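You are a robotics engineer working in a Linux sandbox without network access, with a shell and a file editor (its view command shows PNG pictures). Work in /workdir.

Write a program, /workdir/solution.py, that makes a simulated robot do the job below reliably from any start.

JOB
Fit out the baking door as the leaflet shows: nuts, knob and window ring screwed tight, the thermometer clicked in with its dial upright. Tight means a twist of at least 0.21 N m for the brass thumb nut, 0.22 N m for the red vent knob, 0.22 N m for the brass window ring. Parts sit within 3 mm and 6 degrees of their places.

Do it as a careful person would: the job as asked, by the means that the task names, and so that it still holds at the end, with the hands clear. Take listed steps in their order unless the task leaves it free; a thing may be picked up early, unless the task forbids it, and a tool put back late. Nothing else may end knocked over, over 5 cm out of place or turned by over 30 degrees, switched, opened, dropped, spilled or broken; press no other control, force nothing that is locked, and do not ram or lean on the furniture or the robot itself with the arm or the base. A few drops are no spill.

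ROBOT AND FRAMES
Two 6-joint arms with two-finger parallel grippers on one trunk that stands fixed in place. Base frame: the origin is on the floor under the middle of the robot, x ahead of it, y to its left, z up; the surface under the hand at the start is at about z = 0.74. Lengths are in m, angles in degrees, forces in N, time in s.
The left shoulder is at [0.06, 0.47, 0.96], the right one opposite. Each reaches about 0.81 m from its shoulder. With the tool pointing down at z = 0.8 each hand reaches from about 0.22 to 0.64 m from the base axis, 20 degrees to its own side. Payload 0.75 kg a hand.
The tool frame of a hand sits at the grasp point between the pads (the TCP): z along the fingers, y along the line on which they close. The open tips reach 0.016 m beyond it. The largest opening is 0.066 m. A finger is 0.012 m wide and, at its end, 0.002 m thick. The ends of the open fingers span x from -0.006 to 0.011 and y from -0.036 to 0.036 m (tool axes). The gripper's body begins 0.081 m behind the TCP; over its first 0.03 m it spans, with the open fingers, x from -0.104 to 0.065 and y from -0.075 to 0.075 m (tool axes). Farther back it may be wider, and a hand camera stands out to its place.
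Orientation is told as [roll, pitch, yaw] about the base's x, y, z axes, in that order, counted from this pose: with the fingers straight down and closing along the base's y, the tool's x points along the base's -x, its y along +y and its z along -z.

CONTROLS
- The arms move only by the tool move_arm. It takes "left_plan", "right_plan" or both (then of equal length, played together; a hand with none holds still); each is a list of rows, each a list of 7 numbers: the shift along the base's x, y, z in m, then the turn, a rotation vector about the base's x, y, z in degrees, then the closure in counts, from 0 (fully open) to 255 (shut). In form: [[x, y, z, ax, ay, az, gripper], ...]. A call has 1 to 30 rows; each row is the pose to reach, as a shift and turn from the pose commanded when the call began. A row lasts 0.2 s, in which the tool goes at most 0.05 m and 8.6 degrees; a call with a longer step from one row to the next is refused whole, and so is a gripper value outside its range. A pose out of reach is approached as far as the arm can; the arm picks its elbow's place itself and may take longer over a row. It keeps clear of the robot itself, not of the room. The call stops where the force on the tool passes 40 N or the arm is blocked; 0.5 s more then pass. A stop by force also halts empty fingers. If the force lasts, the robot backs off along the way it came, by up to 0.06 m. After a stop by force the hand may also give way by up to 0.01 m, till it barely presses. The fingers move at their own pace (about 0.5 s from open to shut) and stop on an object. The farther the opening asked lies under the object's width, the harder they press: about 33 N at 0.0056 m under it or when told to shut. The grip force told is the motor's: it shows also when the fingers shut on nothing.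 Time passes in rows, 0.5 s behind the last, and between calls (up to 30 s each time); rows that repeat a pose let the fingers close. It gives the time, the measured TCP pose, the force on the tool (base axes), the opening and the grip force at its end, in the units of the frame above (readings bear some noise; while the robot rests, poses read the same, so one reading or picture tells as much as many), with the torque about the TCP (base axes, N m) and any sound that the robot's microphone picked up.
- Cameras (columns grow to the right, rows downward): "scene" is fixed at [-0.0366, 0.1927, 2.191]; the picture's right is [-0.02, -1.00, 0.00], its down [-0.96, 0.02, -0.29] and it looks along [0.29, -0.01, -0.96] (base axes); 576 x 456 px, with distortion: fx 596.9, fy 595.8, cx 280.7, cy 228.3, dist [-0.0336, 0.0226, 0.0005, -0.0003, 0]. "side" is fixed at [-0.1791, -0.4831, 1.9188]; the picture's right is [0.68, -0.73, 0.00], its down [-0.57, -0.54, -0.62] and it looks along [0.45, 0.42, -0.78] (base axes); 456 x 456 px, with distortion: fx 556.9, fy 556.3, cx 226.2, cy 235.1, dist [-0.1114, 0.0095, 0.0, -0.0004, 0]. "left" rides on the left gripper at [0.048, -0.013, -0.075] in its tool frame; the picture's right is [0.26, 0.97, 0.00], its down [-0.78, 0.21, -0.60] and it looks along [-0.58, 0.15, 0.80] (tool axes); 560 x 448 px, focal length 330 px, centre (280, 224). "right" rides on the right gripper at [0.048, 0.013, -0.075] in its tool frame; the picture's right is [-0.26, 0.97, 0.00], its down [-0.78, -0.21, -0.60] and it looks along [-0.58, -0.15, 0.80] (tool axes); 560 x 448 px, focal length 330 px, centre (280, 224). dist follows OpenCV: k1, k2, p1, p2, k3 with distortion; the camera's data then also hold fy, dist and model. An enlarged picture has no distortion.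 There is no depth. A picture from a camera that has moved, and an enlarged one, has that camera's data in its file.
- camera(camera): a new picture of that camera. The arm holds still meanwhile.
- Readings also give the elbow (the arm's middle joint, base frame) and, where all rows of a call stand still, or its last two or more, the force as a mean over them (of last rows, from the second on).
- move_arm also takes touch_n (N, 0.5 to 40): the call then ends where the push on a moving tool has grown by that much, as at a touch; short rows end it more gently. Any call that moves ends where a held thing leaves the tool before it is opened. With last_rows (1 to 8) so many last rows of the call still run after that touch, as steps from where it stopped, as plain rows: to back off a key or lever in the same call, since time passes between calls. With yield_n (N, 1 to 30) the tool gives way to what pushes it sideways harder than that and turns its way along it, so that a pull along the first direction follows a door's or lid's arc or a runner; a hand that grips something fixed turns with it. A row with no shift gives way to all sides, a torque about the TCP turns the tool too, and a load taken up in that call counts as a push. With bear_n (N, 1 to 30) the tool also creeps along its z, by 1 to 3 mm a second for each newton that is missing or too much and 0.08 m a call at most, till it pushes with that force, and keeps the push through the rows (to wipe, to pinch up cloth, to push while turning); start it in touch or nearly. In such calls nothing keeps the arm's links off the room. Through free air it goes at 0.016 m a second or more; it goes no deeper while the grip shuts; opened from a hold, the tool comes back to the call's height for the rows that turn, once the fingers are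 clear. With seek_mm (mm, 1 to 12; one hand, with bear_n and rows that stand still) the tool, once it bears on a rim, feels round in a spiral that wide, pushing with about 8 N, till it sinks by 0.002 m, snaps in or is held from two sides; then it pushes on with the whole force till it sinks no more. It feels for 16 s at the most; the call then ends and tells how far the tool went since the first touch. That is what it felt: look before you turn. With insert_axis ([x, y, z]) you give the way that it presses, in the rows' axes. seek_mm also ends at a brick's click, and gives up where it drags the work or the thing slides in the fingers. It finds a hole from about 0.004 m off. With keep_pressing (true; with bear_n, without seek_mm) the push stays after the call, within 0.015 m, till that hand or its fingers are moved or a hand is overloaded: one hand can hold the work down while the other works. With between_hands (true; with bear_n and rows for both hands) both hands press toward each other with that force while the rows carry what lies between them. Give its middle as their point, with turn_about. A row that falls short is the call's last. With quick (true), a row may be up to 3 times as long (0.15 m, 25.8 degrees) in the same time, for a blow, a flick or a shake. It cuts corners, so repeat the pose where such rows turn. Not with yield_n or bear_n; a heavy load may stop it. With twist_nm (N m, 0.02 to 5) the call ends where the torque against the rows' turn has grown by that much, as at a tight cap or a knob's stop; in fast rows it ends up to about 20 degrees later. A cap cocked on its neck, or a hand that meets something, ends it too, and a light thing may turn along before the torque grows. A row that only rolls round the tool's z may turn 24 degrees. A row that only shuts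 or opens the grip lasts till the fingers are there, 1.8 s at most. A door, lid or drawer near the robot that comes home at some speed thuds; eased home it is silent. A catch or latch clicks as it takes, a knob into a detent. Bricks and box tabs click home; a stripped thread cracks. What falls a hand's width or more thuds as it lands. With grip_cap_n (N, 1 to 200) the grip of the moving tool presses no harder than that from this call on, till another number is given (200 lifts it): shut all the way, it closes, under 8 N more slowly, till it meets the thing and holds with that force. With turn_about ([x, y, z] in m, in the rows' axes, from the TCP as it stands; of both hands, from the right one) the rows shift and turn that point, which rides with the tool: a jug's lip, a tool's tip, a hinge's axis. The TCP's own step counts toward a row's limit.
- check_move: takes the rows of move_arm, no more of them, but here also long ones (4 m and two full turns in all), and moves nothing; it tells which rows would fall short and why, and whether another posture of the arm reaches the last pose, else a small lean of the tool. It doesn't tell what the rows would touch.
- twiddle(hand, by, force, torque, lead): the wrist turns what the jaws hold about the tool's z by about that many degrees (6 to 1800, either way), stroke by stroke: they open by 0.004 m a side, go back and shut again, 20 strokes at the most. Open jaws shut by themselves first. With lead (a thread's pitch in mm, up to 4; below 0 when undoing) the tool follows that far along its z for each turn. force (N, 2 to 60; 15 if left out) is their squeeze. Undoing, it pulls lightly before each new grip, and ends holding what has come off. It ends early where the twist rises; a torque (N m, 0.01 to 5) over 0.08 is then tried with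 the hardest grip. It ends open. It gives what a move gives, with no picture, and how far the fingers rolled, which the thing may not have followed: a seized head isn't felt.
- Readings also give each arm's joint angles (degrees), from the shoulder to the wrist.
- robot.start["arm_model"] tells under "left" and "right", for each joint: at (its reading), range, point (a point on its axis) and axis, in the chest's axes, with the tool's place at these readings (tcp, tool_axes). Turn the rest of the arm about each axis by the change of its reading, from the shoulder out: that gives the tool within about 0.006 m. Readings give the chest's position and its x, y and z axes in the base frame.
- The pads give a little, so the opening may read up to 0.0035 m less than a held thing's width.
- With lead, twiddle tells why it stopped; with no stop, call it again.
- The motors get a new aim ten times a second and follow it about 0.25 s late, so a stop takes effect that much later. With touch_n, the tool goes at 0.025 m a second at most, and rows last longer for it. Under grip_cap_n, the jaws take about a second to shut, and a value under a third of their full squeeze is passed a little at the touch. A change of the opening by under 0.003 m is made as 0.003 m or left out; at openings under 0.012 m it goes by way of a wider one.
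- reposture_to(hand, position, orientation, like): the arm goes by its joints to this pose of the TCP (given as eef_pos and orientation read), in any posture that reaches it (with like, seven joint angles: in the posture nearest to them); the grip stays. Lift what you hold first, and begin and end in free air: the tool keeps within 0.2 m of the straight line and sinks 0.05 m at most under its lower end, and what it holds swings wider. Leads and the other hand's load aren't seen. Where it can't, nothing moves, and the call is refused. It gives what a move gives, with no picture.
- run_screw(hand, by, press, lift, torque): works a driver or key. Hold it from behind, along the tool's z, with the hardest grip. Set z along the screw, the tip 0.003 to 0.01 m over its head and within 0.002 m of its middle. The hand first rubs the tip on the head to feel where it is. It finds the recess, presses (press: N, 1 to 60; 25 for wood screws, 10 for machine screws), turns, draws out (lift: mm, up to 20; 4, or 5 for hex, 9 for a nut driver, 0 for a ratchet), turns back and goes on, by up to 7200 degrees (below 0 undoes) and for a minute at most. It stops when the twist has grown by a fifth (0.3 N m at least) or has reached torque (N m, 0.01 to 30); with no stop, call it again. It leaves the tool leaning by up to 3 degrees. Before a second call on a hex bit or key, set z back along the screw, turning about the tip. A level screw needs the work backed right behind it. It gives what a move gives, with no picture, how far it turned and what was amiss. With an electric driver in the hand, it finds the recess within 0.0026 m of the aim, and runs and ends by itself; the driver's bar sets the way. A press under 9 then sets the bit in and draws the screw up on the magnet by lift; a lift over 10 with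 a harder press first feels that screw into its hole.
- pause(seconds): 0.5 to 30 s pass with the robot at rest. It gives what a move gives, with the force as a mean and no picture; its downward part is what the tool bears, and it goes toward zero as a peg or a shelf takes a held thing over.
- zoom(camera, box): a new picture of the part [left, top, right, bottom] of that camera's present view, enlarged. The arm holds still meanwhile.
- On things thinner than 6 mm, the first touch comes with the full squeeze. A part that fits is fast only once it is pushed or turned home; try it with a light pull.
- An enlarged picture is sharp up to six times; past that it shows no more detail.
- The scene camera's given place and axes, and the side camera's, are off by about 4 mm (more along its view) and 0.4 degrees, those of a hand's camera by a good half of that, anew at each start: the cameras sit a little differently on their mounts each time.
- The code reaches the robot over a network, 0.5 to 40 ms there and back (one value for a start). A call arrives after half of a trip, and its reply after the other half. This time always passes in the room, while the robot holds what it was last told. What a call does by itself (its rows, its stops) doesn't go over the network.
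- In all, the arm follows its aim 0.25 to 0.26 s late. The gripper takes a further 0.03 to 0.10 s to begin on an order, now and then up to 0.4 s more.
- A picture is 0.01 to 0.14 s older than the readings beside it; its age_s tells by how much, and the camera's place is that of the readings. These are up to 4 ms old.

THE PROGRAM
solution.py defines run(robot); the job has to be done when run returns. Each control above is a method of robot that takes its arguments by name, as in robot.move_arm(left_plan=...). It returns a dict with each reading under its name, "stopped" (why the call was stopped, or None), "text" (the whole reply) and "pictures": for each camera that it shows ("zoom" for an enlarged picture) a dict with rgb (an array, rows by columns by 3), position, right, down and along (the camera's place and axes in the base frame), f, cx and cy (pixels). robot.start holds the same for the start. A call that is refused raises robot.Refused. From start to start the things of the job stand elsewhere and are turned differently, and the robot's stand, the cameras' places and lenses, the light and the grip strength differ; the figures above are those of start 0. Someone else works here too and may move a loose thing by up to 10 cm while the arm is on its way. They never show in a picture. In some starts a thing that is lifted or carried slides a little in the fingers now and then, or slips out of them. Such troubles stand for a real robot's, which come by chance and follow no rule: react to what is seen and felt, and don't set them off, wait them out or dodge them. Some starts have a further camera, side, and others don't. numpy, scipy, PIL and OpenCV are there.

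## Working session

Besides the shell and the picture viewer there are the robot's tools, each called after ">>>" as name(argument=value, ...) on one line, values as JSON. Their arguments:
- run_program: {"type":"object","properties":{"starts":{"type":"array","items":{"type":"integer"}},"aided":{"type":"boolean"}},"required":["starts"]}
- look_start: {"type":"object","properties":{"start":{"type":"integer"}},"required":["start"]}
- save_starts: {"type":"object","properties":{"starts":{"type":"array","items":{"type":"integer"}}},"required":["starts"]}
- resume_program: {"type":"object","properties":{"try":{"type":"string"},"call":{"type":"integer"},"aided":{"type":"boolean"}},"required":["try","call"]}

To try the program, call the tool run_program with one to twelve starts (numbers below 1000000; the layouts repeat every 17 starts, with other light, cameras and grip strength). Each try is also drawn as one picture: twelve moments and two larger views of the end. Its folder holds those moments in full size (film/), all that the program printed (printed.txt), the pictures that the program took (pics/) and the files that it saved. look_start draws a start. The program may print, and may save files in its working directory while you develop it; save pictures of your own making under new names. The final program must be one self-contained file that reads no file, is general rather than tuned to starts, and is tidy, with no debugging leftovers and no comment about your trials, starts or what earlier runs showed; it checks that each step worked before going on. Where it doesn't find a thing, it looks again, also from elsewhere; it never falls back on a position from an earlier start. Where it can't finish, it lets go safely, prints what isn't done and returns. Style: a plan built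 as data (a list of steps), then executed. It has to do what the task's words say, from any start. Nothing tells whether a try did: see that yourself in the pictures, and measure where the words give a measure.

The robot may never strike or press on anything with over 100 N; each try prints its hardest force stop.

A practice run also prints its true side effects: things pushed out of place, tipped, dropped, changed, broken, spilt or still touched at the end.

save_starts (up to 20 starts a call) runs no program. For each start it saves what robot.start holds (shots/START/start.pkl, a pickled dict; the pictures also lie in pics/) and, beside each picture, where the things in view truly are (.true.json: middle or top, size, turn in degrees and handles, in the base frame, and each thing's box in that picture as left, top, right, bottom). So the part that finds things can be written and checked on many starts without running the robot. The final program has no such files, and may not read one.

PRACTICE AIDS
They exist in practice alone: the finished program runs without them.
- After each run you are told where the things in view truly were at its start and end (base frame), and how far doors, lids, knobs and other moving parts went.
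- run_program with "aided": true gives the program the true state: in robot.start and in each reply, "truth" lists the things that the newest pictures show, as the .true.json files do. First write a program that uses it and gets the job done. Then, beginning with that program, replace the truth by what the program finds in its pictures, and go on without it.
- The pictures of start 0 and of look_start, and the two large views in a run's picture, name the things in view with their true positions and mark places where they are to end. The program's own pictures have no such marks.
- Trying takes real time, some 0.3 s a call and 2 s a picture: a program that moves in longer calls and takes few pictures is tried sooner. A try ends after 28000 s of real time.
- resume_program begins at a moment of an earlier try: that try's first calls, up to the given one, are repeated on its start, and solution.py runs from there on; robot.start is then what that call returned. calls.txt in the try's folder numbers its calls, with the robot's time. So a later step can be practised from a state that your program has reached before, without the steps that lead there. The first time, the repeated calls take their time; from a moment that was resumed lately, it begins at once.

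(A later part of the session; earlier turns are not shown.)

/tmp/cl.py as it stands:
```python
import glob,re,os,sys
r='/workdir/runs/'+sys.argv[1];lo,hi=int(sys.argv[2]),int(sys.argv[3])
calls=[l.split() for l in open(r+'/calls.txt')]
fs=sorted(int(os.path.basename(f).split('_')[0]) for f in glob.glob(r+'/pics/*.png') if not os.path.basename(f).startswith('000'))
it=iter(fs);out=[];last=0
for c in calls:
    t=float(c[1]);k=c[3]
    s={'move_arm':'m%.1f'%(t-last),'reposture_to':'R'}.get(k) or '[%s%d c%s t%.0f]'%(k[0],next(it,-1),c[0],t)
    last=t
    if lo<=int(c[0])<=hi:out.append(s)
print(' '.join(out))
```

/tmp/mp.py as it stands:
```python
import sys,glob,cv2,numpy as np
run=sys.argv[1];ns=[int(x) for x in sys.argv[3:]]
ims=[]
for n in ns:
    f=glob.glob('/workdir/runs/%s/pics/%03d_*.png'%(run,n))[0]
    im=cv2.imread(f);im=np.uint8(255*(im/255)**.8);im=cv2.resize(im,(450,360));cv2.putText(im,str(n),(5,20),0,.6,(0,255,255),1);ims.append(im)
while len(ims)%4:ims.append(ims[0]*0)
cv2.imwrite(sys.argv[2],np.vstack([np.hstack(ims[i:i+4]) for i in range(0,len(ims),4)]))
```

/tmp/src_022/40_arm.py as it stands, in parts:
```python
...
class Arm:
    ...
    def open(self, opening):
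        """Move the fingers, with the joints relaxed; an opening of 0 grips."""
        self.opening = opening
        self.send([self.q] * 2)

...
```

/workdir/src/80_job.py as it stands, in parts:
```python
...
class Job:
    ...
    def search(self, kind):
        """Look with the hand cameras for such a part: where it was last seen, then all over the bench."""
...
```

View /workdir/runs/023_start4028/film.png

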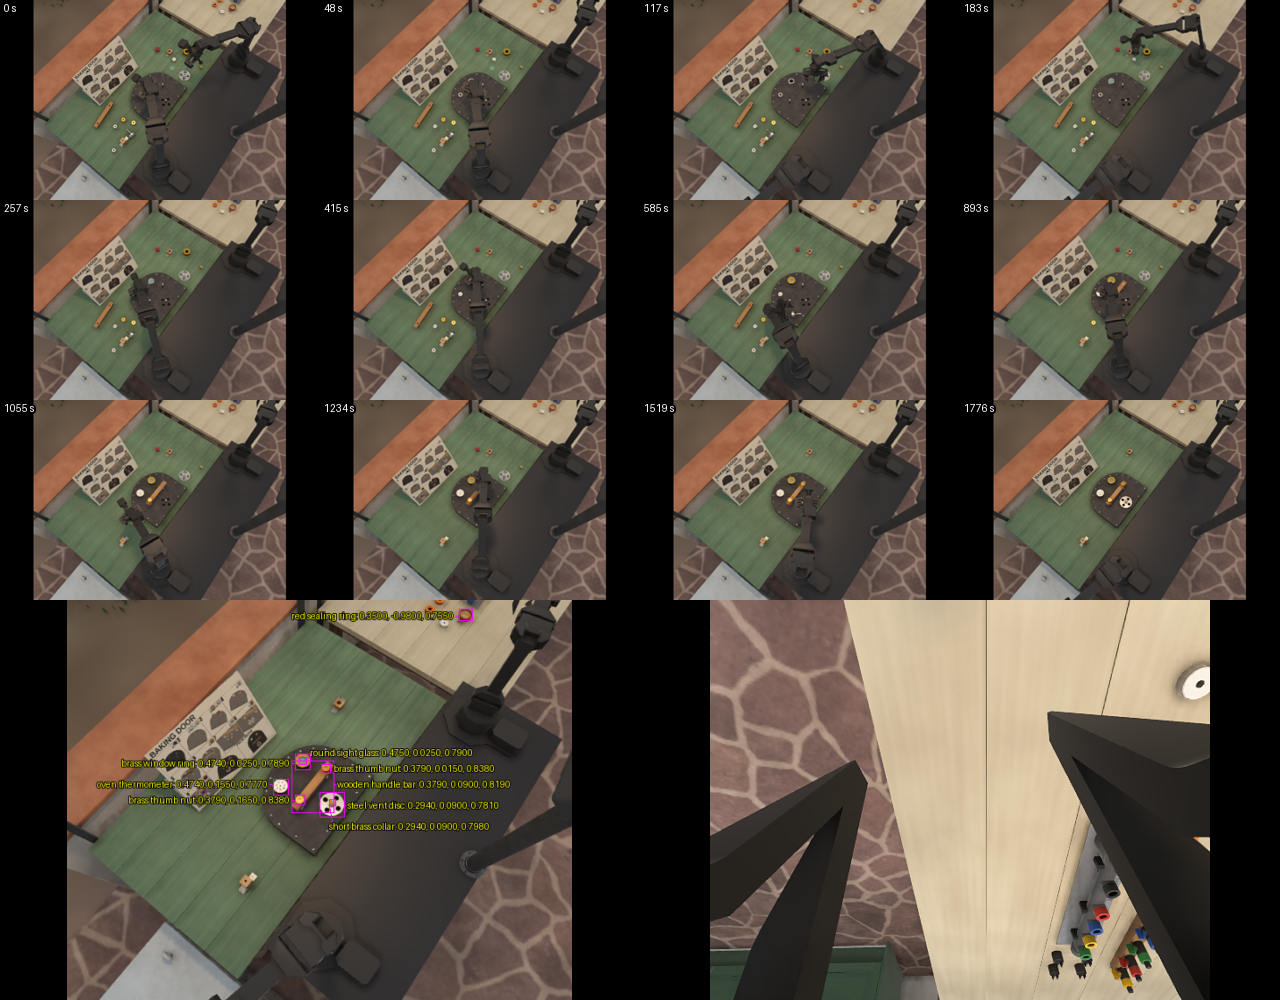

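```bash
cd /workdir && python3 /tmp/mp.py 023_start4028 /tmp/a.png 853 858 867 868 881 882 885 891; grep -n -i -E "knob" runs/017_start68/dev.txt | head -30 | cut -c1-200; sed -n 1,80p dev/hooks.py | cut -c1-220
```

```text
437:[442 718] survey [0.4  0.19 0.74] 0.18064042145402393 [('handle bar', array([476., 560., 740.]), 0), ('thumb nut', array([570., 530., 740.]), 0), ('thumb nut', array([282., 432., 740.]), 0), ('ven
741:[762 1283] ===== fit vent knob 0 real 5345
742:[762 1283] take vent knob right 345 36 0 [ 594.97 -221.35  740.  ] tilt 0
746:[766 1291] locate sight_loose vent knob share 0.88 n 87 sc 0.34 d [ 0.48 -2.52  1.55  0.    0.01 -0.  ] tilt 0.0 T [(array([ 191., -411.,   10.]), 122.0, 0)]
756:[776 1307] refine sight_held vent knob share 0.95 n 62 sc 0.49 d [-0.51 -1.38 -0.07  0.07  0.51 -0.36] tilt 0.4 T [(array([-99.,  -1., 107.]), -147.0, 1)]
767:[788 1319] locate sight_seated vent knob share 0.81 n 68 sc 0.59 d [-0.13 -0.25 -2.11  0.2  -0.03 -0.  ] tilt 0.2 T [(array([-100.,    0.,   84.]), -147.0, 0)]
768:[788 1319] seated vent knob True 8.1
769:[788 1319] ===== screw vent knob 0 real 5474
775:[795 1341] locate sight_seated vent knob share 0.89 n 96 sc 0.42 d [ 0.15 -0.2   0.96  0.03  0.01 -0.  ] tilt 0.0 T [(array([-100.,    0.,   84.]), -147.0, 0)]
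776:[795 1341] seated vent knob True 9.1
import pickle as _pk, time as _time, traceback as _tb, sys as _sys
np.set_printoptions(precision=2, suppress=True, linewidth=220)
_OUT = open('dev.txt', 'w'); _REC = []; _RAW = []; _T = [0.0]; _N = [0]; _LAST = {}; _T0 = _time.time()
def log(*a):
    print('[%d %.0f]' % (_N[0], _T[0]), *a, file=_OUT, flush=True)
class Spy:
    def __init__(s, robot): s._r = robot; s.start = robot.start; s.Refused = robot.Refused
    def __getattr__(s, name):
        f = getattr(s._r, name)
        def g(**k):
            if _time.time() - _T0 > CAP: raise TimeoutError('cap')
            r = f(**k); _N[0] += 1
            if r.get('time') is not None: _T[0] = r['time']
            if name not in ('camera', 'zoom'):
                _LAST['r'] = r; _RAW.append((_N[0], name, k, {a: b for a, b in r.items() if a not in ('pictures', 'text', 'truth', 'arm_model')}, r['text'] if 'stop' in r['text'] or 'short' in r['text'] else ''))
                head = r['text'].split('time:')[0].strip(); tail = [l for l in r['text'].split('chest axes')[-1].split('\n')[1:] if not l.startswith('stops so far')]
                if head or r.get('stopped') or tail: log('  TEXT', name, r.get('stopped'), '|', head, '|', tail)
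            if r.get('truth'): _LAST['truth'] = r['truth']
            return r
        return g
def _wrap(owner, name, after, before=None):
    f = owner[name] if isinstance(owner, dict) else getattr(owner, name)
    def g(*a, **k):
        if before: before(*a, **k)
        r = f(*a, **k)
        if after: after(r, *a, **k)
        return r
    g.__name__ = name; g.__doc__ = f.__doc__
    if isinstance(owner, dict): owner[name] = g
    else: setattr(owner, name, g)
def _keep(tag, view, **more):
    _REC.append(dict(tag=tag, n=_N[0], png=cv2.imencode('.jpg', view.rgb, [cv2.IMWRITE_JPEG_QUALITY, 97])[1].tobytes(), f=view.f, c=view.centre, p=view.pose.p, R=view.pose.R, free=np.packbits(view.free), **more))
NAMES = {'long ceramic spacer': SPACER, 'wooden handle bar': BAR, 'steel vent disc': DISC, 'short brass collar': COLLAR, 'round sight glass': GLASS,
         'stepped ceramic bush': BUSH, 'brass thumb nut': NUT, 'red vent knob': KNOB, 'brass window ring': RING, 'oven thermometer': THERMOMETER}
def _true(kind):
    T = _LAST.get('truth') or []; d = [t for t in T if 'door' in t['name']]
    if d: _LAST['door'] = d[0]
    d = _LAST.get('door')
    return [((np.array(t['centre']) - [*d['centre'][:2], TABLE]) * 1e3, t['yaw'], t['tilt']) for t in T if NAMES.get(t['name']) is kind] if d else []
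def _kind(shape): return [k for k in KINDS if k.shape.hulls is shape.hulls][0]
_DEPTH = [0]
def _fit_log(tag, r, view, shape, g):
    pose, m = r; kind = _kind(shape)
    log(tag, _sys._getframe(3).f_code.co_name, kind.name, 'share %.2f n %d sc %.2f' % (m.share, m.count, m.scatter), 'd', pose.offset_from(g), 'tilt %.1f' % pose.tilt, 'T', _true(kind))
    _keep(kind.name, view, how=_sys._getframe(3).f_code.co_name, pp=pose.p, pR=pose.R, gp=g.p, gR=g.R, px=m.pixels(m.rows[:, :3], m.x) if m.count else None, good=m.good if m.count else None)
_wrap(globals(), 'locate', lambda r, view, shape, guesses, *a, **k: _fit_log('locate', r, view, shape, guesses[len(guesses) // 2]))
_wrap(globals(), 'refine', lambda r, view, shape, g, *a, **k: _fit_log('refine', r, view, shape, g) if _sys._getframe(2).f_code.co_name == 'sight_held' else None)
_sd = Arm.sight_door
def _sight_door(self, *a, **k):
    t = self.tool; r = _sd(self, *a, **k); log('door', self.side, r, self.tool.offset_from(t)); return r
Arm.sight_door = _sight_door
def _F(a): return np.array(_LAST['r'][a.side + '_ft_force'])
_wrap(Arm, 'glide', lambda r, self, goal, *a, **k: log('  glide', self.side[0], 'z %.1f' % (goal.p[2] * 1e3), 'miss', goal.offset_from(self.tool), 'w %.1f' % (self.width * 1e3)))
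_wrap(Arm, 'settle', lambda r, self, goal, tip, w: log('  settle', self.miss(goal, tip) * 1e3, goal.offset_from(self.tool)[3:], 'q', self.q.round(0)))
_P = {}
def _b(self, *a, **k): _P['t'] = self.tool
_wrap(Arm, 'slide', lambda r, self, way: log('  slide', way * 1e3, 'went', self.tool.offset_from(_P['t']), 'F', _F(self)), _b)
_wrap(Arm, 'press', lambda r, self, tip, n, **k: log('  press', n, 'went', self.tool.offset_from(_P['t']), 'tip z %.1f' % (self.tool.apply(tip)[2] * 1e3), 'F', _F(self)), _b)
_wrap(Arm, 'open', lambda r, self, o: log('  open %.0f' % (o * 1e3), 'w %.1f' % (self.width * 1e3), _LAST['r'][self.side + '_grip_force'], 'went', self.tool.offset_from(_P['t'])), _b)
_wrap(Arm, 'swing', lambda r, self, *st: log('  swing', self.side[0], len(st), 'q', self.q.round(0), 'miss', self.chain.tool(st[-1]).offset_from(self.tool)))
_wrap(globals(), 'lower', lambda r, arm, home, tip, *a: log('lowered %.1f' % (r * 1e3), 'miss', arm.miss(home, tip) * 1e3, home.offset_from(arm.tool)[3:]))
_wrap(globals(), 'needle_heading', lambda r, *a: log('needle', r))
_wrap(globals(), 'turning_grasp', lambda r, *a: log('turning', r[0].side, r[1].yaw, r[1].lean, r[2]))
_wrap(globals(), 'pressing_grasp', lambda r, *a: log('pressing', r[0].side, r[1].yaw, r[1].lean))
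_wrap(Arm, 'sight_fingers', lambda r, s, v: log('fingers', r, len(v), s.errors))
_wrap(Strokes, 'twist_by', lambda r, s, turn, n=0: log('  twist_by %.0f' % turn, n, 'at %.1f' % s.angle, 'sum %.0f' % s.turned, 'twist', r if r is None else round(r, 3), 'raw %.2f' % s.arm.twist, 'lead %.2f' % s.arm.lead
_wrap(Strokes, 'grip_at', lambda r, s, a: log('  grip_at %.0f' % a, 'off', s.offset * 1e3, s.tool(a).offset_from(s.arm.tool)[3:]))
_wrap(Strokes, 'turn', None, lambda s, t: log('  turn %.1f' % t))
_wrap(Strokes, 'tighten', lambda r, s, *a: log('tightened %.0f' % s.turned, a))
_wrap(Job, 'look_again', None, lambda s, p: log('look_again', p.kind.name, p.pose.p * 1e3, round(p.pose.tilt)))
_wrap(Job, 'strayed', lambda r, *a: log('strayed', r))
_wrap(Job, 'survey', lambda r, job, **k: log('survey', job.door.p, job.door.yaw, [(p.kind.name, (p.pose.p * 1e3).round(), round(p.pose.tilt)) for p in job.loose + job.holders]))
_wrap(Job, 'search', None, lambda s, k: log('search', k.name))
_wrap(globals(), 'close_up', lambda r, *a: _keep('close_up', r))
_nh = needle_heading
def needle_heading(view, pose):
    _keep('needle', view, pp=pose.p, pR=pose.R); return _nh(view, pose)
_wrap(Job, 'take', None, lambda s, arm, g, part: log('take', part.kind.name, arm.side, g.yaw, g.lean, g.roll, part.pose.p * 1e3, 'tilt %.0f' % part.pose.tilt))
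_wrap(Job, 'put', None, lambda s, t, *a, **k: log('put', s.door.local(t.p) * 1e3, 'yaw %.0f tilt %.0f' % (t.yaw, t.tilt)))
_wrap(Job, 'sight_seated', lambda r, s, arm, f: log('seated', f.name, r is not None, '%.1f' % (s.heights[f] * 1e3)))
```

View /tmp/a.png

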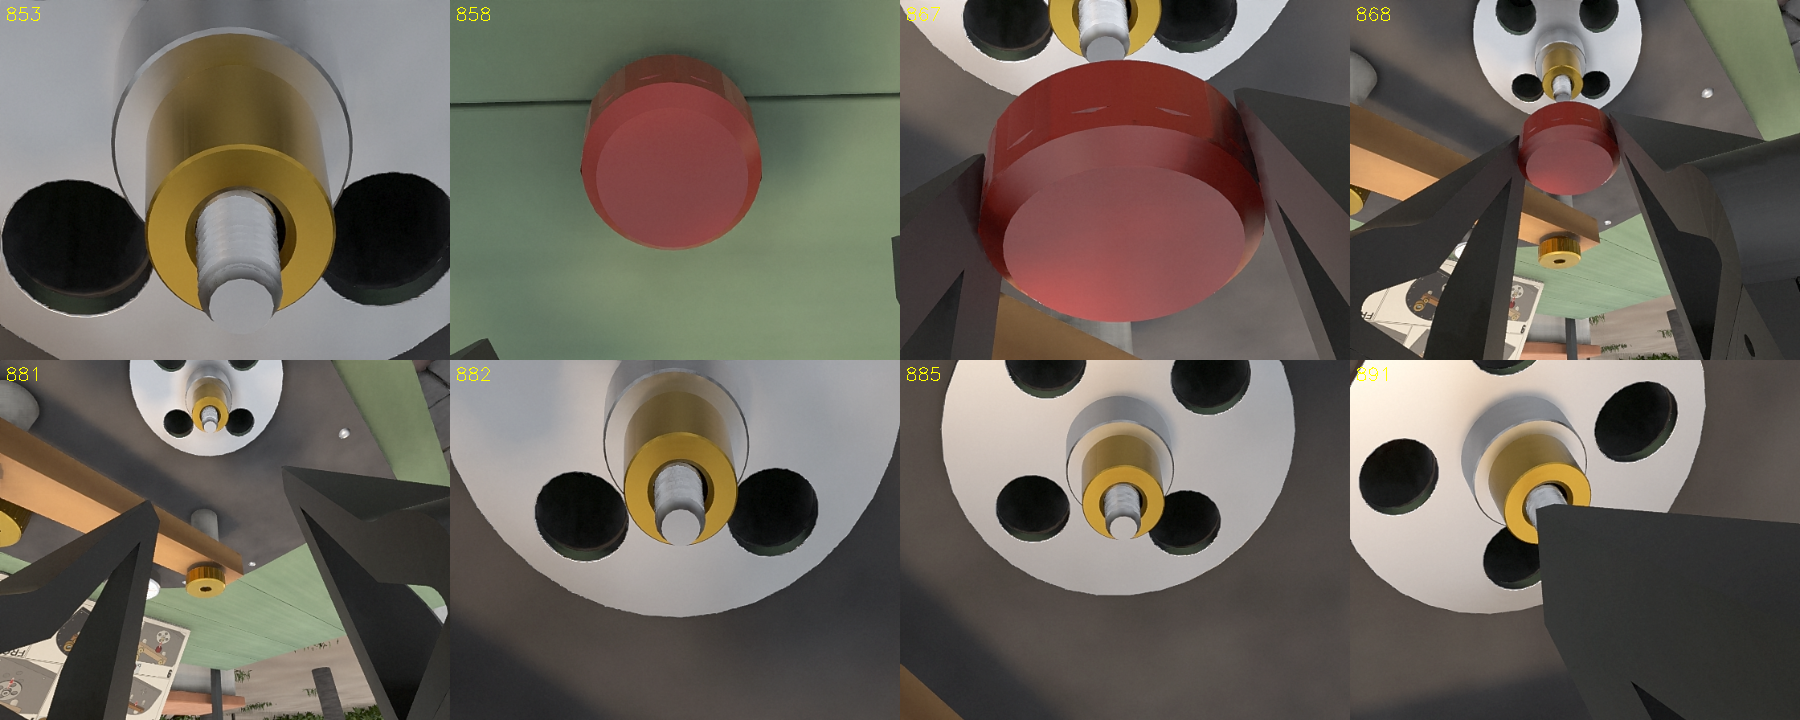

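```bash
cd /workdir && export OMP_NUM_THREADS=1 && python3 - <<'E'
import glob,re
for r in sorted(glob.glob('/workdir/runs/01[6-9]_*')+glob.glob('/workdir/runs/020_*')):
    try:L=open(r+'/dev.txt').read().split('\n')
    except:continue
    name=None;out=[]
    for l in L:
        m=re.search(r'\] take (.*?) (left|right) (\S+) (\S+)',l)
        if m:name=m[1];lean=m[4];ns=0
        if name not in('vent knob','thumb nut'):continue
        if 'settle' in l: st=re.search(r'settle \[(.*?)\]',l)[1].split();ns=0
        if ' slide ' in l: ns+=1
        m=re.search(r'lowered (\S+) miss \[(.*?)\]',l)
        if m and float(m[1])>3:
            xy=[float(x) for x in m[2].split()[:2]]
            out.append('%s%s s%.1f n%d L%s m%.1f'%(name.split()[1][0],lean,(float(st[0])**2+float(st[1])**2)**.5,ns,m[1],(xy[0]**2+xy[1]**2)**.5))
        m=re.search(r'seated (.*(?:knob|nut)) (\S+) (\S+)',l)
        if m and out and ' h' not in out[-1]:out[-1]+=' h'+m[3]
    if out:print(r[-11:].replace('_start',':'),' | '.join(out))
E
sed -n 756,768p runs/017_start68/dev.txt | cut -c1-200
for n in 867_zoom 868_right 881_right 882_zoom; do cat runs/023_start4028/pics/$n.json | cut -c1-220; echo; done
```

```text
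016:51 k40 s0.4 n4 L7.8 m1.5 h0.91
016:53 k32 s0.4 n4 L8.4 m1.3 h0.85
016:57 k16 s0.4 n3 L8.2 m0.2 h0.95
016:58 n0 s0.4 n4 L8.0 m0.5 h0.81 | n24 s0.3 n4 L7.3 m0.9 h0.48 | k0 s0.2 n3 L9.5 m0.9 h0.88
016:61 k36 s0.3 n4 L8.3 m1.2 h0.88
016:63 n0 s0.2 n4 L8.4 m0.2 h0.81 | n24 s0.4 n4 L8.0 m1.1 h0.66 | k16 s1.2 n3 L9.3 m0.2 h0.95
016:64 k0 s0.2 n4 L8.9 m0.4 h0.92
016:65 k32 s0.2 n4 L8.5 m0.6 h0.95
016:71 n0 s0.5 n4 L8.0 m0.4 h0.80 | n16 s0.4 n4 L7.4 m1.5 h0.66 | k16 s0.3 n4 L7.9 m0.4 h0.93
017:68 n0 s0.4 n4 L8.1 m0.3 h0.83 | n0 s0.2 n4 L8.6 m0.5 h0.79 | k36 s0.1 n3 L10.3 m0.6 h0.81
017:69 n0 s0.8 n4 L8.0 m0.2 h0.79 | n0 s1.8 n3 L7.2 m3.0 h0.79 | k36 s1.6 n3 L8.1 m1.0 h0.94
017:70 n0 s0.3 n4 L7.9 m1.6 h0.79 | n16 s0.1 n4 L8.4 m0.9 h0.77 | k32 s0.2 n4 L7.2 m0.4 h0.85
017:72 n0 s0.2 n4 L8.7 m0.4 h0.77 | n24 s0.1 n4 L7.7 m1.1 h0.78 | k16 s0.5 n4 L8.3 m0.6 h0.96
017:75 n0 s0.3 n4 L7.9 m0.2 h0.79 | n24 s0.3 n4 L8.1 m0.2 h0.73 | k0 s0.1 n4 L8.4 m0.3 h0.88
017:77 n0 s0.4 n4 L8.1 m0.7 h0.79 | n8 s0.3 n4 L8.5 m0.6 h0.77 | k16 s1.4 n3 L8.1 m1.5 h0.93
017:78 n0 s0.4 n4 L8.4 m0.3 h0.79 | n24 s0.3 n4 L7.6 m0.2 h0.81 | k36 s0.8 n4 L8.5 m1.3 h0.91
017:79 n0 s0.3 n4 L8.3 m0.2 h0.80 | n16 s0.3 n4 L7.9 m0.7 h0.73 | k24 s0.2 n4 L8.5 m0.9 h0.91
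017:80 n0 s0.2 n4 L8.0 m0.6 h0.79 | n24 s0.3 n5 L10.4 m1.1 h0.76 | k16 s1.4 n4 L8.5 m1.3 h0.95
017:82 n0 s0.1 n4 L8.3 m0.2 h0.79 | n0 s0.4 n4 L8.2 m0.5 h0.78 | k32 s0.3 n4 L8.2 m0.1 h0.93
017:83 n0 s0.3 n4 L7.7 m0.2 h0.78 | k16 s0.1 n4 L7.9 m1.5 h0.81
017:88 n0 s0.4 n4 L7.0 m0.8 h0.77 | n8 s0.3 n4 L8.2 m0.1 h0.81 | k16 s0.4 n4 L7.5 m0.4 h0.94
018:68 n56 s0.3 n4 L8.0 m0.8 h0.84 | k36 s1.2 n3 L9.8 m1.4 h0.15
019:89 n0 s0.2 n4 L8.0 m0.9 h0.90 | k40 s0.3 n4 L8.1 m1.3 h0.69
019:91 n0 s1.4 n4 L7.8 m0.5 h0.88 | k36 s0.1 n4 L7.7 m1.4 h0.75
019:94 n16 s0.2 n4 L7.8 m0.5 h0.88 | k56 s0.4 n4 L8.0 m1.7 h0.91
019:96 n16 s1.9 n4 L8.6 m0.3 h0.86 | n56 s0.3 n4 L8.2 m0.5 h0.78 | k56 s0.3 n5 L10.5 m1.5 h0.92
020:85 n56 s0.3 n4 L7.6 m1.3 h0.65 | n8 s0.7 n4 L8.2 m0.8 h0.86
020:90 k56 s0.3 n4 L7.9 m1.7 h0.80 | n0 s0.5 n4 L7.9 m0.7 h0.82 | n44 s1.3 n4 L7.2 m1.0 h0.84
[776 1307] refine sight_held vent knob share 0.95 n 62 sc 0.49 d [-0.51 -1.38 -0.07  0.07  0.51 -0.36] tilt 0.4 T [(array([-99.,  -1., 107.]), -147.0, 1)]
[777 1307] door right True [ 0.41  0.17  0.27  0.01 -0.02 -0.03]
[778 1308]   glide r z 847.3 miss [-0.07 -1.19 -1.01  0.11  0.41 -0.25] w 34.7
[781 1314]   settle [-0.09 -0.09  0.84] [-0.96  0.74 -0.34] q [ 70.  56.  47.   5.  39. -15.]
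[782 1315]   slide [-0.04 -0.05 -4.  ] went [ 0.   -0.89 -5.67 -0.28  0.19 -0.08] F [-1.6 -5.1  4.3]
[783 1316]   slide [-0.01  0.46 -4.  ] went [ 0.   0.1 -0.1 -0.  -0.  -0. ] F [ -4.4 -14.    8. ]
[784 1317]   slide [-0.01  0.41 -4.  ] went [ 0.   0.2 -0.1 -0.  -0.  -0. ] F [ -4.3 -15.2  11.3]
[784 1317] lowered 10.3 miss [ -0.02   0.61 -10.26] [-0.68  0.56 -0.26]
[785 1318]   open 50 w 49.6 0.0 went [-0.58 -1.   -5.96 -0.4   0.04  0.  ]
[786 1319]   glide r z 884.1 miss [-1.25 -1.   -3.81 -0.47  0.25  0.24] w 49.6
[787 1319] door right True [-0.49 -0.16 -0.46 -0.06  0.06  0.03]
[788 1319] locate sight_seated vent knob share 0.81 n 68 sc 0.59 d [-0.13 -0.25 -2.11  0.2  -0.03 -0.  ] tilt 0.2 T [(array([-100.,    0.,   84.]), -147.0, 0)]
[788 1319] seated vent knob True 8.1
{"position": [0.2563, 0.0283, 0.9237], "right": [-0.6664, 0.727, 0.1656], "down": [0.5734, 0.3578, 0.7371], "along": [0.4766, 0.5862, -0.6552], "f": 919.2, "cx": 297.8, "cy": 347.8, "age_s": 0.046}

{"position": [0.2563, 0.0284, 0.9234], "right": [-0.6663, 0.727, 0.1656], "down": [0.5734, 0.3577, 0.7371], "along": [0.4767, 0.5862, -0.6552], "f": 329.6, "cx": 280.0, "cy": 224.0, "age_s": 0.042}

{"position": [0.2572, 0.0292, 0.9477], "right": [-0.6835, 0.7113, 0.1637], "down": [0.5614, 0.3692, 0.7406], "along": [0.4664, 0.5981, -0.6518], "f": 329.6, "cx": 280.0, "cy": 224.0, "age_s": 0.02}

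{"position": [0.2572, 0.0292, 0.9477], "right": [-0.6835, 0.7113, 0.1637], "down": [0.5614, 0.3692, 0.7406], "along": [0.4664, 0.5981, -0.6518], "f": 1027.2, "cx": 344.7, "cy": 646.1, "age_s": 0.03}
```

```bash
cd /workdir && python3 /tmp/cl.py 023_start4013 440 560; cat runs/023_start4013/printed.txt | cut -c1-200;  python3 /tmp/cl.py 023_start5015 45 110
```

```text
m1.3 m1.4 m1.3 m1.4 m0.9 m1.0 m0.9 m0.9 m1.8 [c497 c449 t730] [z498 c450 t730] m1.6 m5.0 m1.3 [z503 c454 t738] m3.5 m1.9 m2.1 m1.6 m1.7 R m0.9 m1.2 R m1.3 m2.6 [z515 c466 t757] [z516 c467 t757] [z517 c468 t757] [z518 c469 t757] [z519 c470 t757] [z520 c471 t757] [z521 c472 t757] [z522 c473 t757] m6.6 m1.1 m1.2 [z526 c477 t766] m1.6 m1.9 m2.0 m1.5 m0.7 m1.5 m2.0 m3.7 [z536 c486 t781] [c537 c487 t781] m1.4 m1.9 m2.0 m1.9 m2.0 m0.9 m1.0 m1.3 m1.3 m1.0 m0.9 m1.5 m1.7 [c551 c501 t800] [z552 c502 t800] m4.6 m1.6 [z555 c505 t806] m1.4 m2.0 m1.9 m1.3 m0.8 m1.4 m2.0 m1.9 [z565 c514 t819] [c566 c515 t819] m1.5 m1.9 m0.9 m1.0 m0.9 m1.0 m0.9 m1.3 [c575 c524 t829] [z576 c525 t829] m5.9 [c578 c527 t835] [z579 c528 t836] m1.0 m2.0 m1.3 m1.0 m5.3 m3.2 m0.9 m4.7 m1.8 m0.9 m5.4 m5.3 m1.0 m2.6 m2.0 m1.4 m5.4 m5.3 m1.0 m4.9 m1.9 m0.9 m5.3 m5.4 m0.9 m5.4 m1.8 m1.0 m5.3 m5.4 m0.9 m4.5
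The window ring is tight at 0.49 N m.
fit handle bar: the left arm stopped in row 5 (left hand): the force on the tool passed its limit at 43 N (the readings are from after the stop); the commanded pose is now the measured one
The left thumb nut is tight at 0.38 N m.
The right thumb nut is tight at 0.45 N m.
The vent knob is tight at 0.48 N m.
The door is fitted out.
m1.9 [c61 c46 t115] m4.4 [c64 c48 t119] m4.2 [c66 c50 t124] m7.3 m1.3 m6.6 m0.7 m1.5 [z74 c56 t141] m1.4 m1.9 m1.9 m1.1 m1.0 m0.9 m1.7 R m0.9 m1.1 R m1.6 m6.5 [z91 c70 t163] [z92 c71 t163] [z93 c72 t163] [z94 c73 t163] [z95 c74 t163] [z96 c75 t163] [z97 c76 t163] [z98 c77 t163] m11.0 m1.1 m1.6 [z103 c81 t177] m1.5 m1.9 m1.9 m2.0 m1.3 m0.7 m0.7 m0.9 m2.1 m1.7 m1.3 [z116 c93 t193] [c117 c94 t193] m1.3 m1.9 m1.9 m2.0 m1.9 m1.9 m0.9 m0.9 m1.1 m1.0 m1.7 [c131 c106 t209] [z132 c107 t209] m4.4 m5.8 m0.7
```

```bash
cd /workdir && tail -22 runs/018_start68/solution.py | cut -c1-200; grep -n "lowered 9.8" runs/018_start68/dev.txt; awk '/lowered 9.8/{n=NR} {a[NR]=$0} END{for(i=n-9;i<n+14;i++)print a[i]}' runs/018_start68/dev.txt | cut -c1-220; echo; awk '/lowered 10.4/{n=NR} {a[NR]=$0} END{for(i=n-9;i<n+5;i++)print a[i]}' runs/017_start80/dev.txt | cut -c1-200;  echo; awk '/lowered 10.5/{n=NR} {a[NR]=$0} END{for(i=n-9;i<n+5;i++)print a[i]}' runs/019_start96/dev.txt | cut -c1-200
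```

```text
        best = min(ways, key=lambda w: w[0], default=(np.inf,))
        if best[0] == np.inf: log('cannot lay', kind.name); return
        if job.take(best[1], best[2], part):
            job.put(best[3])
            if abs(part.pose.tilt - tilt) < 30: break
        else: part = min(job.parts(kind), key=lambda p: norm(p.centre - part.centre))
    job.survey()
def lay(job, fitting): _lay(job, fitting, 90)
def flip(job, fitting): _lay(job, fitting, 180)
def drop(job, fitting):
    kind = fitting.kind
    for _ in range(3):
        (cost, arm, grasp, *_), part = min([(Router(job.arms, job.room(p), kind).route(p.pose, fitting.seat, job.door), p) for p in job.parts(kind)], key=lambda r: r[0][0])
        if job.take(arm, grasp, part):
            goal = within_reach(arm, aloft(arm.tool, job.load.points)); arm.glide(goal.raised(-0.03)); arm.open(grasp.opening); job.load = None
            job.recover(); job.mishaps = []; log('dropped', kind.name, _true(kind)); return
def plan_for(robot):
    bar = [t['centre'][:2] for t in robot.start['truth'] if 'bar' in t['name']][0]
    L = int(np.linalg.norm(np.array(BARS) - bar, axis=1).argmin()); log('layout', L)
    return PLAN[:3] + [s for how, f in TESTS[L] for s in ([(how, f)] if how else []) + [(Job.fit, f)]] + PLAN[-1:]
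TESTS = {0: [(flip, LEFT_NUT), (flip, VENT_KNOB)], 2: [(flip, WINDOW_RING), (lay, LEFT_SPACER), (lay, VENT_COLLAR)],
         14: [(flip, SOCKET_BUSH), (flip, DIAL)], 5: [(drop, f) for f in (WINDOW_GLASS, SOCKET_BUSH, WINDOW_RING, DIAL, LEFT_NUT, VENT_KNOB)]}
249:[251 504] lowered 9.8 miss [-0.71 -1.19 -9.83] [-0.82  0.36  0.09]
[240 488] refine sight_held vent knob share 0.46 n 30 sc 0.59 d [-0.25 -0.55 -0.54 -1.62  0.55 -0.08] tilt 1.5 T [(array([-99.,   1., 109.]), -123.0, 180)]
[240 488] locate sight_held vent knob share 0.52 n 33 sc 0.50 d [-0.32 -0.83  0.57  1.29 -0.48  0.09] tilt 1.6 T [(array([-99.,   1., 109.]), -123.0, 180)]
[241 488] door right True [ 0.57 -0.46 -0.04  0.02 -0.02 -0.04]
[242 490]   glide r z 847.3 miss [ 1.04 -1.31 -0.15 -0.05  0.03 -0.24] w 34.4
[244 493]   glide r z 847.3 miss [-0.55 -0.4   0.92 -0.04  0.12  0.02] w 34.4
[248 501]   settle [-0.98  0.64  0.07] [-0.53  0.25  0.05] q [ 70.  55.  49.   6.  37. -15.]
[249 502]   slide [-0.49  0.32 -4.  ] went [ 0.11 -0.08 -4.98 -0.2   0.02 -0.1 ] F [1.6 3.3 3.5]
[250 503]   slide [-0.55  0.41 -4.  ] went [-0.51  0.07 -2.3   0.    0.    0.01] F [ -4.7 -15.4   4.6]
[251 504]   slide [-0.29  0.37 -4.  ] went [ 0.07  1.73  0.15  0.49 -0.14  0.05] F [-1.3 -4.9  4.6]
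[251 504] lowered 9.8 miss [-0.71 -1.19 -9.83] [-0.82  0.36  0.09]
[252 505]   open 50 w 50.4 0.1 went [ 0.61  0.82  0.59  0.09 -0.09 -0.06]
[253 506]   glide r z 883.5 miss [-2.47 -0.91 -4.06 -0.47  0.24  0.23] w 50.4
[254 506] door right True [-0.55  0.17 -0.13 -0.03  0.07  0.05]
[255 506] locate sight_seated vent knob share 0.15 n 10 sc 0.43 d [-0.06  2.11 -7.15 -0.01  0.    0.  ] tilt 0.0 T [(array([-85.,  43.,  43.]), 87.0, 0)]
[255 506] seated vent knob False 9.8
[256 510]   swing r 1 q [71. 33. 57.  1. 83. -5.] miss [-1.38 -1.1   0.62  0.01  0.   -0.14]
[257 510] door right True [ 0.04 -0.1  -0.   -0.   -0.03 -0.01]
[258 510] locate sight_seated vent knob share 0.30 n 33 sc 0.66 d [-1.49  1.45 -0.93 -0.01 -0.   -0.  ] tilt 0.0 T [(array([-85.,  43.,  43.]), 87.0, 0)]
[258 510] seated vent knob False 9.8
[259 513]   swing r 1 q [ 65.  32.  58.   6.  86. -76.] miss [-0.13  0.31  0.71  0.09 -0.1   0.15]
[260 513] door right True [ 0.13  0.03 -0.08  0.01 -0.02 -0.01]
[261 513] locate sight_seated vent knob share 0.00 n 0 sc 9.00 d [  0.    -2.1  -12.83   0.     0.     0.  ] tilt 0.0 T [(array([-85.,  43.,  43.]), 87.0, 0)]
[261 513] seated vent knob False 9.8

[588 1078]   glide l z 871.8 miss [ 0.23 -0.37  2.39 -0.07 -0.07  0.01] w 28.3
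[591 1084]   settle [-0.04 -0.3  -0.39] [-0.08 -0.07  0.3 ] q [-53.  30.  86.  -6.  40.  13.]
[592 1085]   slide [-0.02 -0.15 -4.  ] went [ 0.28 -0.11 -4.2  -0.    0.    0.09] F [ 1.7 -2.5  3.6]
[593 1086]   slide [-0.16 -0.1  -4.  ] went [-0.22 -0.4  -2.19 -0.18 -0.09 -0.11] F [ 1.5 -2.   7. ]
[594 1087]   slide [-0.07  0.14 -4.  ] went [ 0.2  -0.1  -0.1  -0.09 -0.05 -0.  ] F [-1.5  2.4 14.4]
[595 1088]   press 3 went [-0.01 -0.01 -0.19 -0.01  0.    0.3 ] tip z 840.7 F [-2.1  4.4 16.9]
[597 1090]   slide [-0.17  0.28 -4.  ] went [0. 0. 0. 0. 0. 0.] F [-3.5  6.3 13.9]
[598 1092]   press 6 went [ 0.19 -0.11 -0.29 -0.1  -0.04  0.3 ] tip z 840.5 F [-4.1  6.  17.1]
[600 1094]   slide [-0.28  0.41 -4.  ] went [-0.01  0.   -0.09 -0.17 -0.09 -0.1 ] F [-2.   3.7 16. ]
[600 1094] lowered 10.4 miss [ -0.59   0.89 -10.38] [ 0.59  0.17 -0.03]
[601 1094]   open 44 w 44.2 0.0 went [-0.31 -0.1  -3.11  0.04  0.13  0.06]
[602 1096]   glide l z 884.1 miss [-0.11  1.27 -0.61 -0.06 -0.11  0.2 ] w 44.2
[603 1096] door left True [ 0.03  0.04  0.02  0.01 -0.    0.  ]
[604 1096] locate sight_seated thumb nut share 0.76 n 84 sc 0.55 d [-0.24 -0.03 -2.52 -0.02 -0.05 -0.  ] tilt 0.1 T [(array([-15.,  75.,  98.]), 52.0, 0), (array([-15., -75., 105.]), 165.0, 0)]

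[460 881] door right True [ 0.65 -1.12 -0.59 -0.03 -0.26 -0.32]
[461 883]   glide r z 844.5 miss [-0.69 -0.06  1.09 -0.21 -0.21  0.18] w 34.3
[463 887]   settle [-0.21 -0.16 -1.62] [-0.11 -0.49  0.2 ] q [ 72.  52.  65. -65.  47.  95.]
[464 888]   slide [-0.1  -0.08 -4.  ] went [-0.57 -0.22 -4.6  -0.08  0.08 -0.08] F [ -3.5 -13.    1.8]
[465 888]   slide [ 0.2   0.05 -4.  ] went [ 0.11  0.49 -3.21  0.09 -0.08  0.09] F [ -3.8 -11.1   3. ]
[466 889]   slide [ 0.13 -0.22 -4.  ] went [ 0.59  0.42 -0.08  0.29 -0.34 -0.14] F [-1.  -2.8  4.5]
[467 890]   slide [-0.23 -0.47 -4.  ] went [ 0.2   0.2  -0.1   0.09 -0.08 -0.01] F [-4.5 -7.6  9.2]
[468 892]   press 3 went [ 0.31 -0.23 -0.21 -0.14  0.27 -0.09] tip z 816.5 F [ -4.9 -13.3  10.9]
[470 894]   slide [-0.56 -0.48 -4.  ] went [ 0.   -0.    0.    0.17  0.05 -0.15] F [ -6.4 -13.9   8.9]
[470 894] lowered 10.5 miss [ -1.11  -1.01 -10.46] [-0.53 -0.39  0.69]
[471 895]   open 50 w 50.3 0.1 went [-0.77 -0.64 -3.92 -0.17  0.37 -0.09]
[472 896]   glide r z 881.6 miss [-1.17 -0.84 -0.91 -0.37 -0.33  0.26] w 50.3
[473 896] door right True [ 0.08  0.06 -0.14  0.01  0.06  0.  ]
[474 896] locate sight_seated vent knob share 0.92 n 55 sc 0.38 d [-0.15 -0.09 -1.98  0.02 -0.14 -0.  ] tilt 0.1 T [(array([-100.,    0.,   84.]), -87.0, 0)]
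```

```bash
cd /workdir && python3 /tmp/mp.py 023_start4013 /tmp/a1.png 503 526 536 537; python3 /tmp/mp.py 023_start5015 /tmp/a2.png 74 103 116 132; python3 -c "
import cv2,numpy as np
cv2.imwrite('/tmp/a.png',np.vstack([cv2.imread('/tmp/a%d.png'%i) for i in (1,2)]))"; for f in runs/023_start4013/pics/{503,526}_zoom.json runs/023_start5015/pics/{074,103}_zoom.json; do cut -c1-200 $f; echo; done; cat dev/t1.py; sed -n 81,120p dev/hooks.py | cut -c1-200; grep -n "BARS" dev/t5.py | cut -c1-400; grep -c "strayed" runs/01[5-9]*/dev.txt runs/020*/dev.txt | grep -v ":0"; grep -h -E "seated .* False" runs/01[6-7]*/dev.txt runs/020*/dev.txt | awk '{print $4,$5}' | sort | uniq -c
```

```text
{"position": [0.3048, 0.5795, 0.8911], "right": [-0.9655, -0.2594, 0.0226], "down": [-0.1962, 0.7818, 0.5918], "along": [-0.1712, 0.5671, -0.8057], "f": 329.6, "cx": 280.0, "cy": 224.0, "age_s": 0.03}

{"position": [0.2595, 0.7586, 0.89], "right": [0.9696, 0.2441, -0.0172], "down": [0.2038, -0.7667, 0.6087], "along": [0.1354, -0.5938, -0.7932], "f": 329.6, "cx": 280.0, "cy": 224.0, "age_s": 0.026}

{"position": [0.543, 0.2204, 0.8724], "right": [0.198, 0.9752, -0.099], "down": [0.6228, -0.0472, 0.7809], "along": [0.7569, -0.2163, -0.6167], "f": 788.8, "cx": 258.9, "cy": 536.1, "age_s": 0.042}

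{"position": [0.5587, 0.2027, 0.8621], "right": [0.6653, 0.7333, -0.1399], "down": [0.4516, -0.2462, 0.8576], "along": [0.5944, -0.6337, -0.4949], "f": 828.2, "cx": 270.7, "cy": 562.8, "age_s": 0.024}

CAP = 12500
def plan_for(robot): return PLAN
_wrap(globals(), 'overview', lambda r, *a: _keep('overview', r))
def dump():
    _pk.dump(_REC, open('rec.pkl', 'wb')); _pk.dump(_RAW, open('raw.pkl', 'wb'))
def run(robot):
    robot = Spy(robot); job = Job(robot); fails = []
    try:
        for step in plan_for(robot):
            action, *args = step; name = describe(step)
            for attempt in range(ATTEMPTS):
                log('=====', name, attempt, 'real %.0f' % (_time.time() - _T0))
                try:
                    if attempt:
                        job.recover()
                        if action.__name__ in ('screw', 'turn_upright', 'click'): job.fit(*args)
                    action(job, *args)
                    break
                except (Trouble, robot.Refused) as e:
                    log('TROUBLE', e, [f.name for f in _tb.extract_tb(e.__traceback__) if f.name != 'g'][1:]); fails.append(name + ': ' + str(e)[:50])
                    if attempt == 2 and CAP < 9000: job.recover(); break
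                    if attempt == 1 and action.__name__ == 'screw': job.recover(); break
            else:
                if action.__name__ in ('screw', 'click', 'turn_upright') or CAP < 9000: job.recover(); continue
                break
            dump()
    except TimeoutError: fails.append('CAP in ' + name)
    except Exception: log(_tb.format_exc()); print(_tb.format_exc()[-500:])
    dump(); print(_N[0], 'calls', '%.0f s' % (_time.time() - _T0), fails)
2:BARS = [[0.468, 0.562], [0.293, 0.626], [0.532, 0.283], [0.491, 0.537], [0.56, 0.434], [0.484, 0.448], [0.361, 0.311], [0.602, 0.335], [0.63, 0.454], [0.635, 0.438], [0.615, 0.454], [0.652, 0.467], [0.466, 0.419], [0.484, 0.374], [0.583, 0.405], [0.491, 0.48], [0.593, 0.426]]
38:    L = int(np.linalg.norm(np.array(BARS) - bar, axis=1).argmin()); log('layout', L)
      1 bush False
      1 collar False
      2 right thumb
      2 sight glass
     12 thermometer False
      5 window ring
```

View /tmp/a.png

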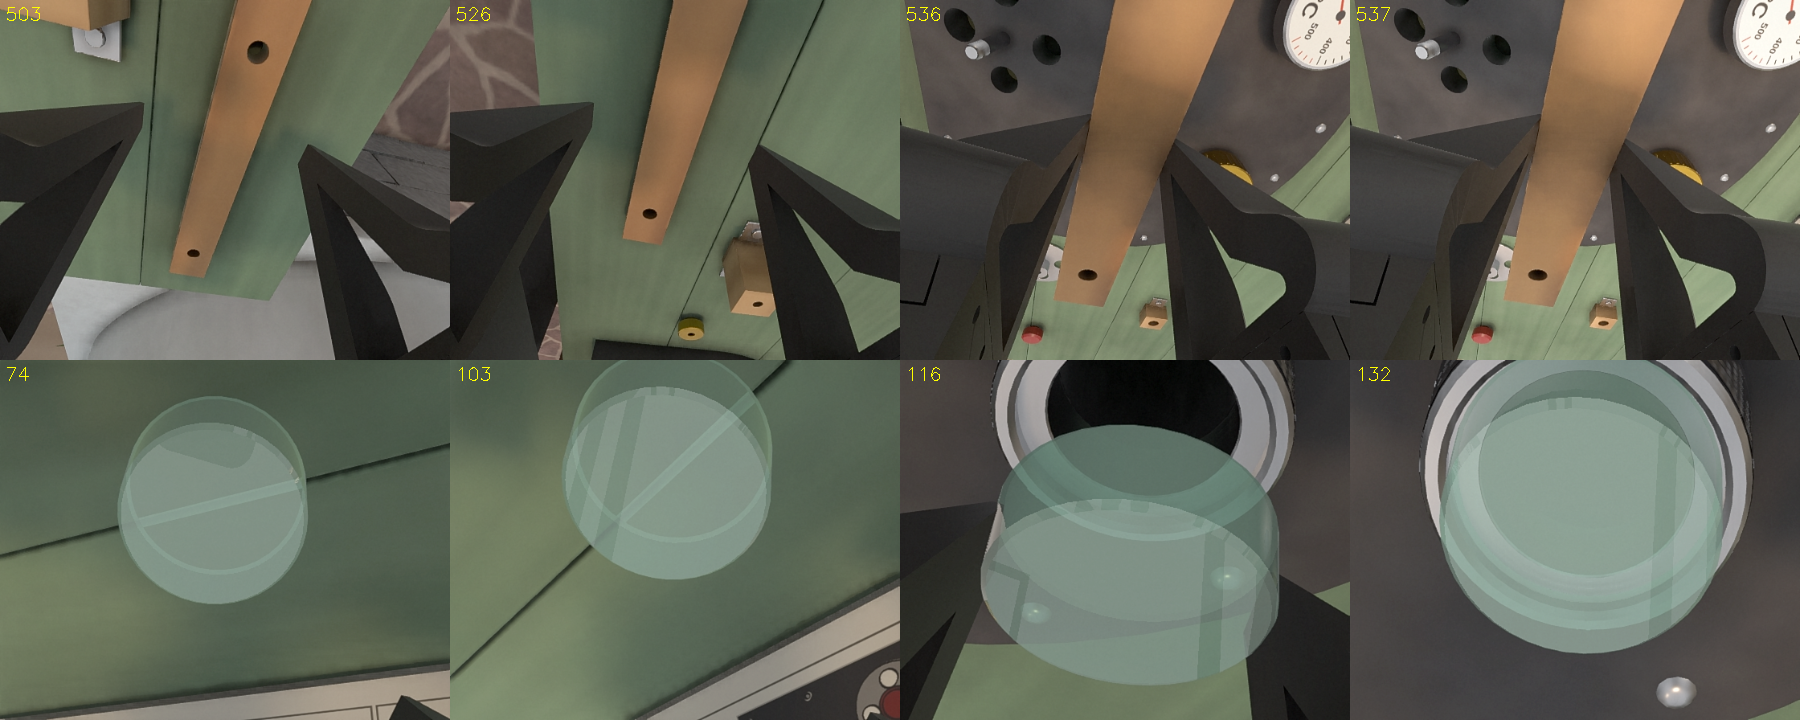

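```bash
cd /workdir; ls; cmp solution.py /tmp/solution_023.py && echo same; wc -l src/* dev/*
```

```text
__pycache__
dev
pics
plans
runs
shots
solution.py
src
start0
same
   123 src/00_head.py
    70 src/10_chain.py
   246 src/20_view.py
   161 src/30_shapes.py
    69 src/35_kinds.py
   259 src/40_arm.py
   161 src/50_scan.py
   250 src/60_room.py
   276 src/70_hands.py
   402 src/80_job.py
    81 src/90_plan.py
    11 dev/a1.py
   128 dev/a2.out
    45 dev/a2.py
    45 dev/a3.py
    11 dev/a4.py
    26 dev/a5.py
    31 dev/a6.py
    15 dev/a7.py
    56 dev/a8.py
    37 dev/b1.py
    37 dev/b2.py
    44 dev/base0.py
     7 dev/build.py
    12 dev/c1.py
    11 dev/c2.py
    58 dev/c3.py
    19 dev/c4.py
    16 dev/c5.py
    25 dev/c6.py
    50 dev/e1.py
    25 dev/e2.py
   111 dev/e3.py
    22 dev/e4.py
    53 dev/e5.py
     9 dev/ed.py
    17 dev/ev.py
    22 dev/f1.py
    19 dev/f2.py
    25 dev/f3.py
    13 dev/f4.py
    21 dev/fake.py
     8 dev/g.py
    26 dev/h0.py
    53 dev/h1.py
    28 dev/h2.py
    29 dev/h3.py
    26 dev/h4.py
   107 dev/hooks.py
    30 dev/k1.py
    10 dev/k2.py
    23 dev/k3.py
    12 dev/lib.py
     9 dev/mont.py
     8 dev/ov.py
    28 dev/rp.py
   849 dev/scenes.pkl
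     7 dev/sh.py
    15 dev/show.py
     2 dev/t1.py
     8 dev/t2.py
    39 dev/t3.py
    24 dev/t4.py
    47 dev/t5.py
    12 dev/tw.py
  4519 total
```

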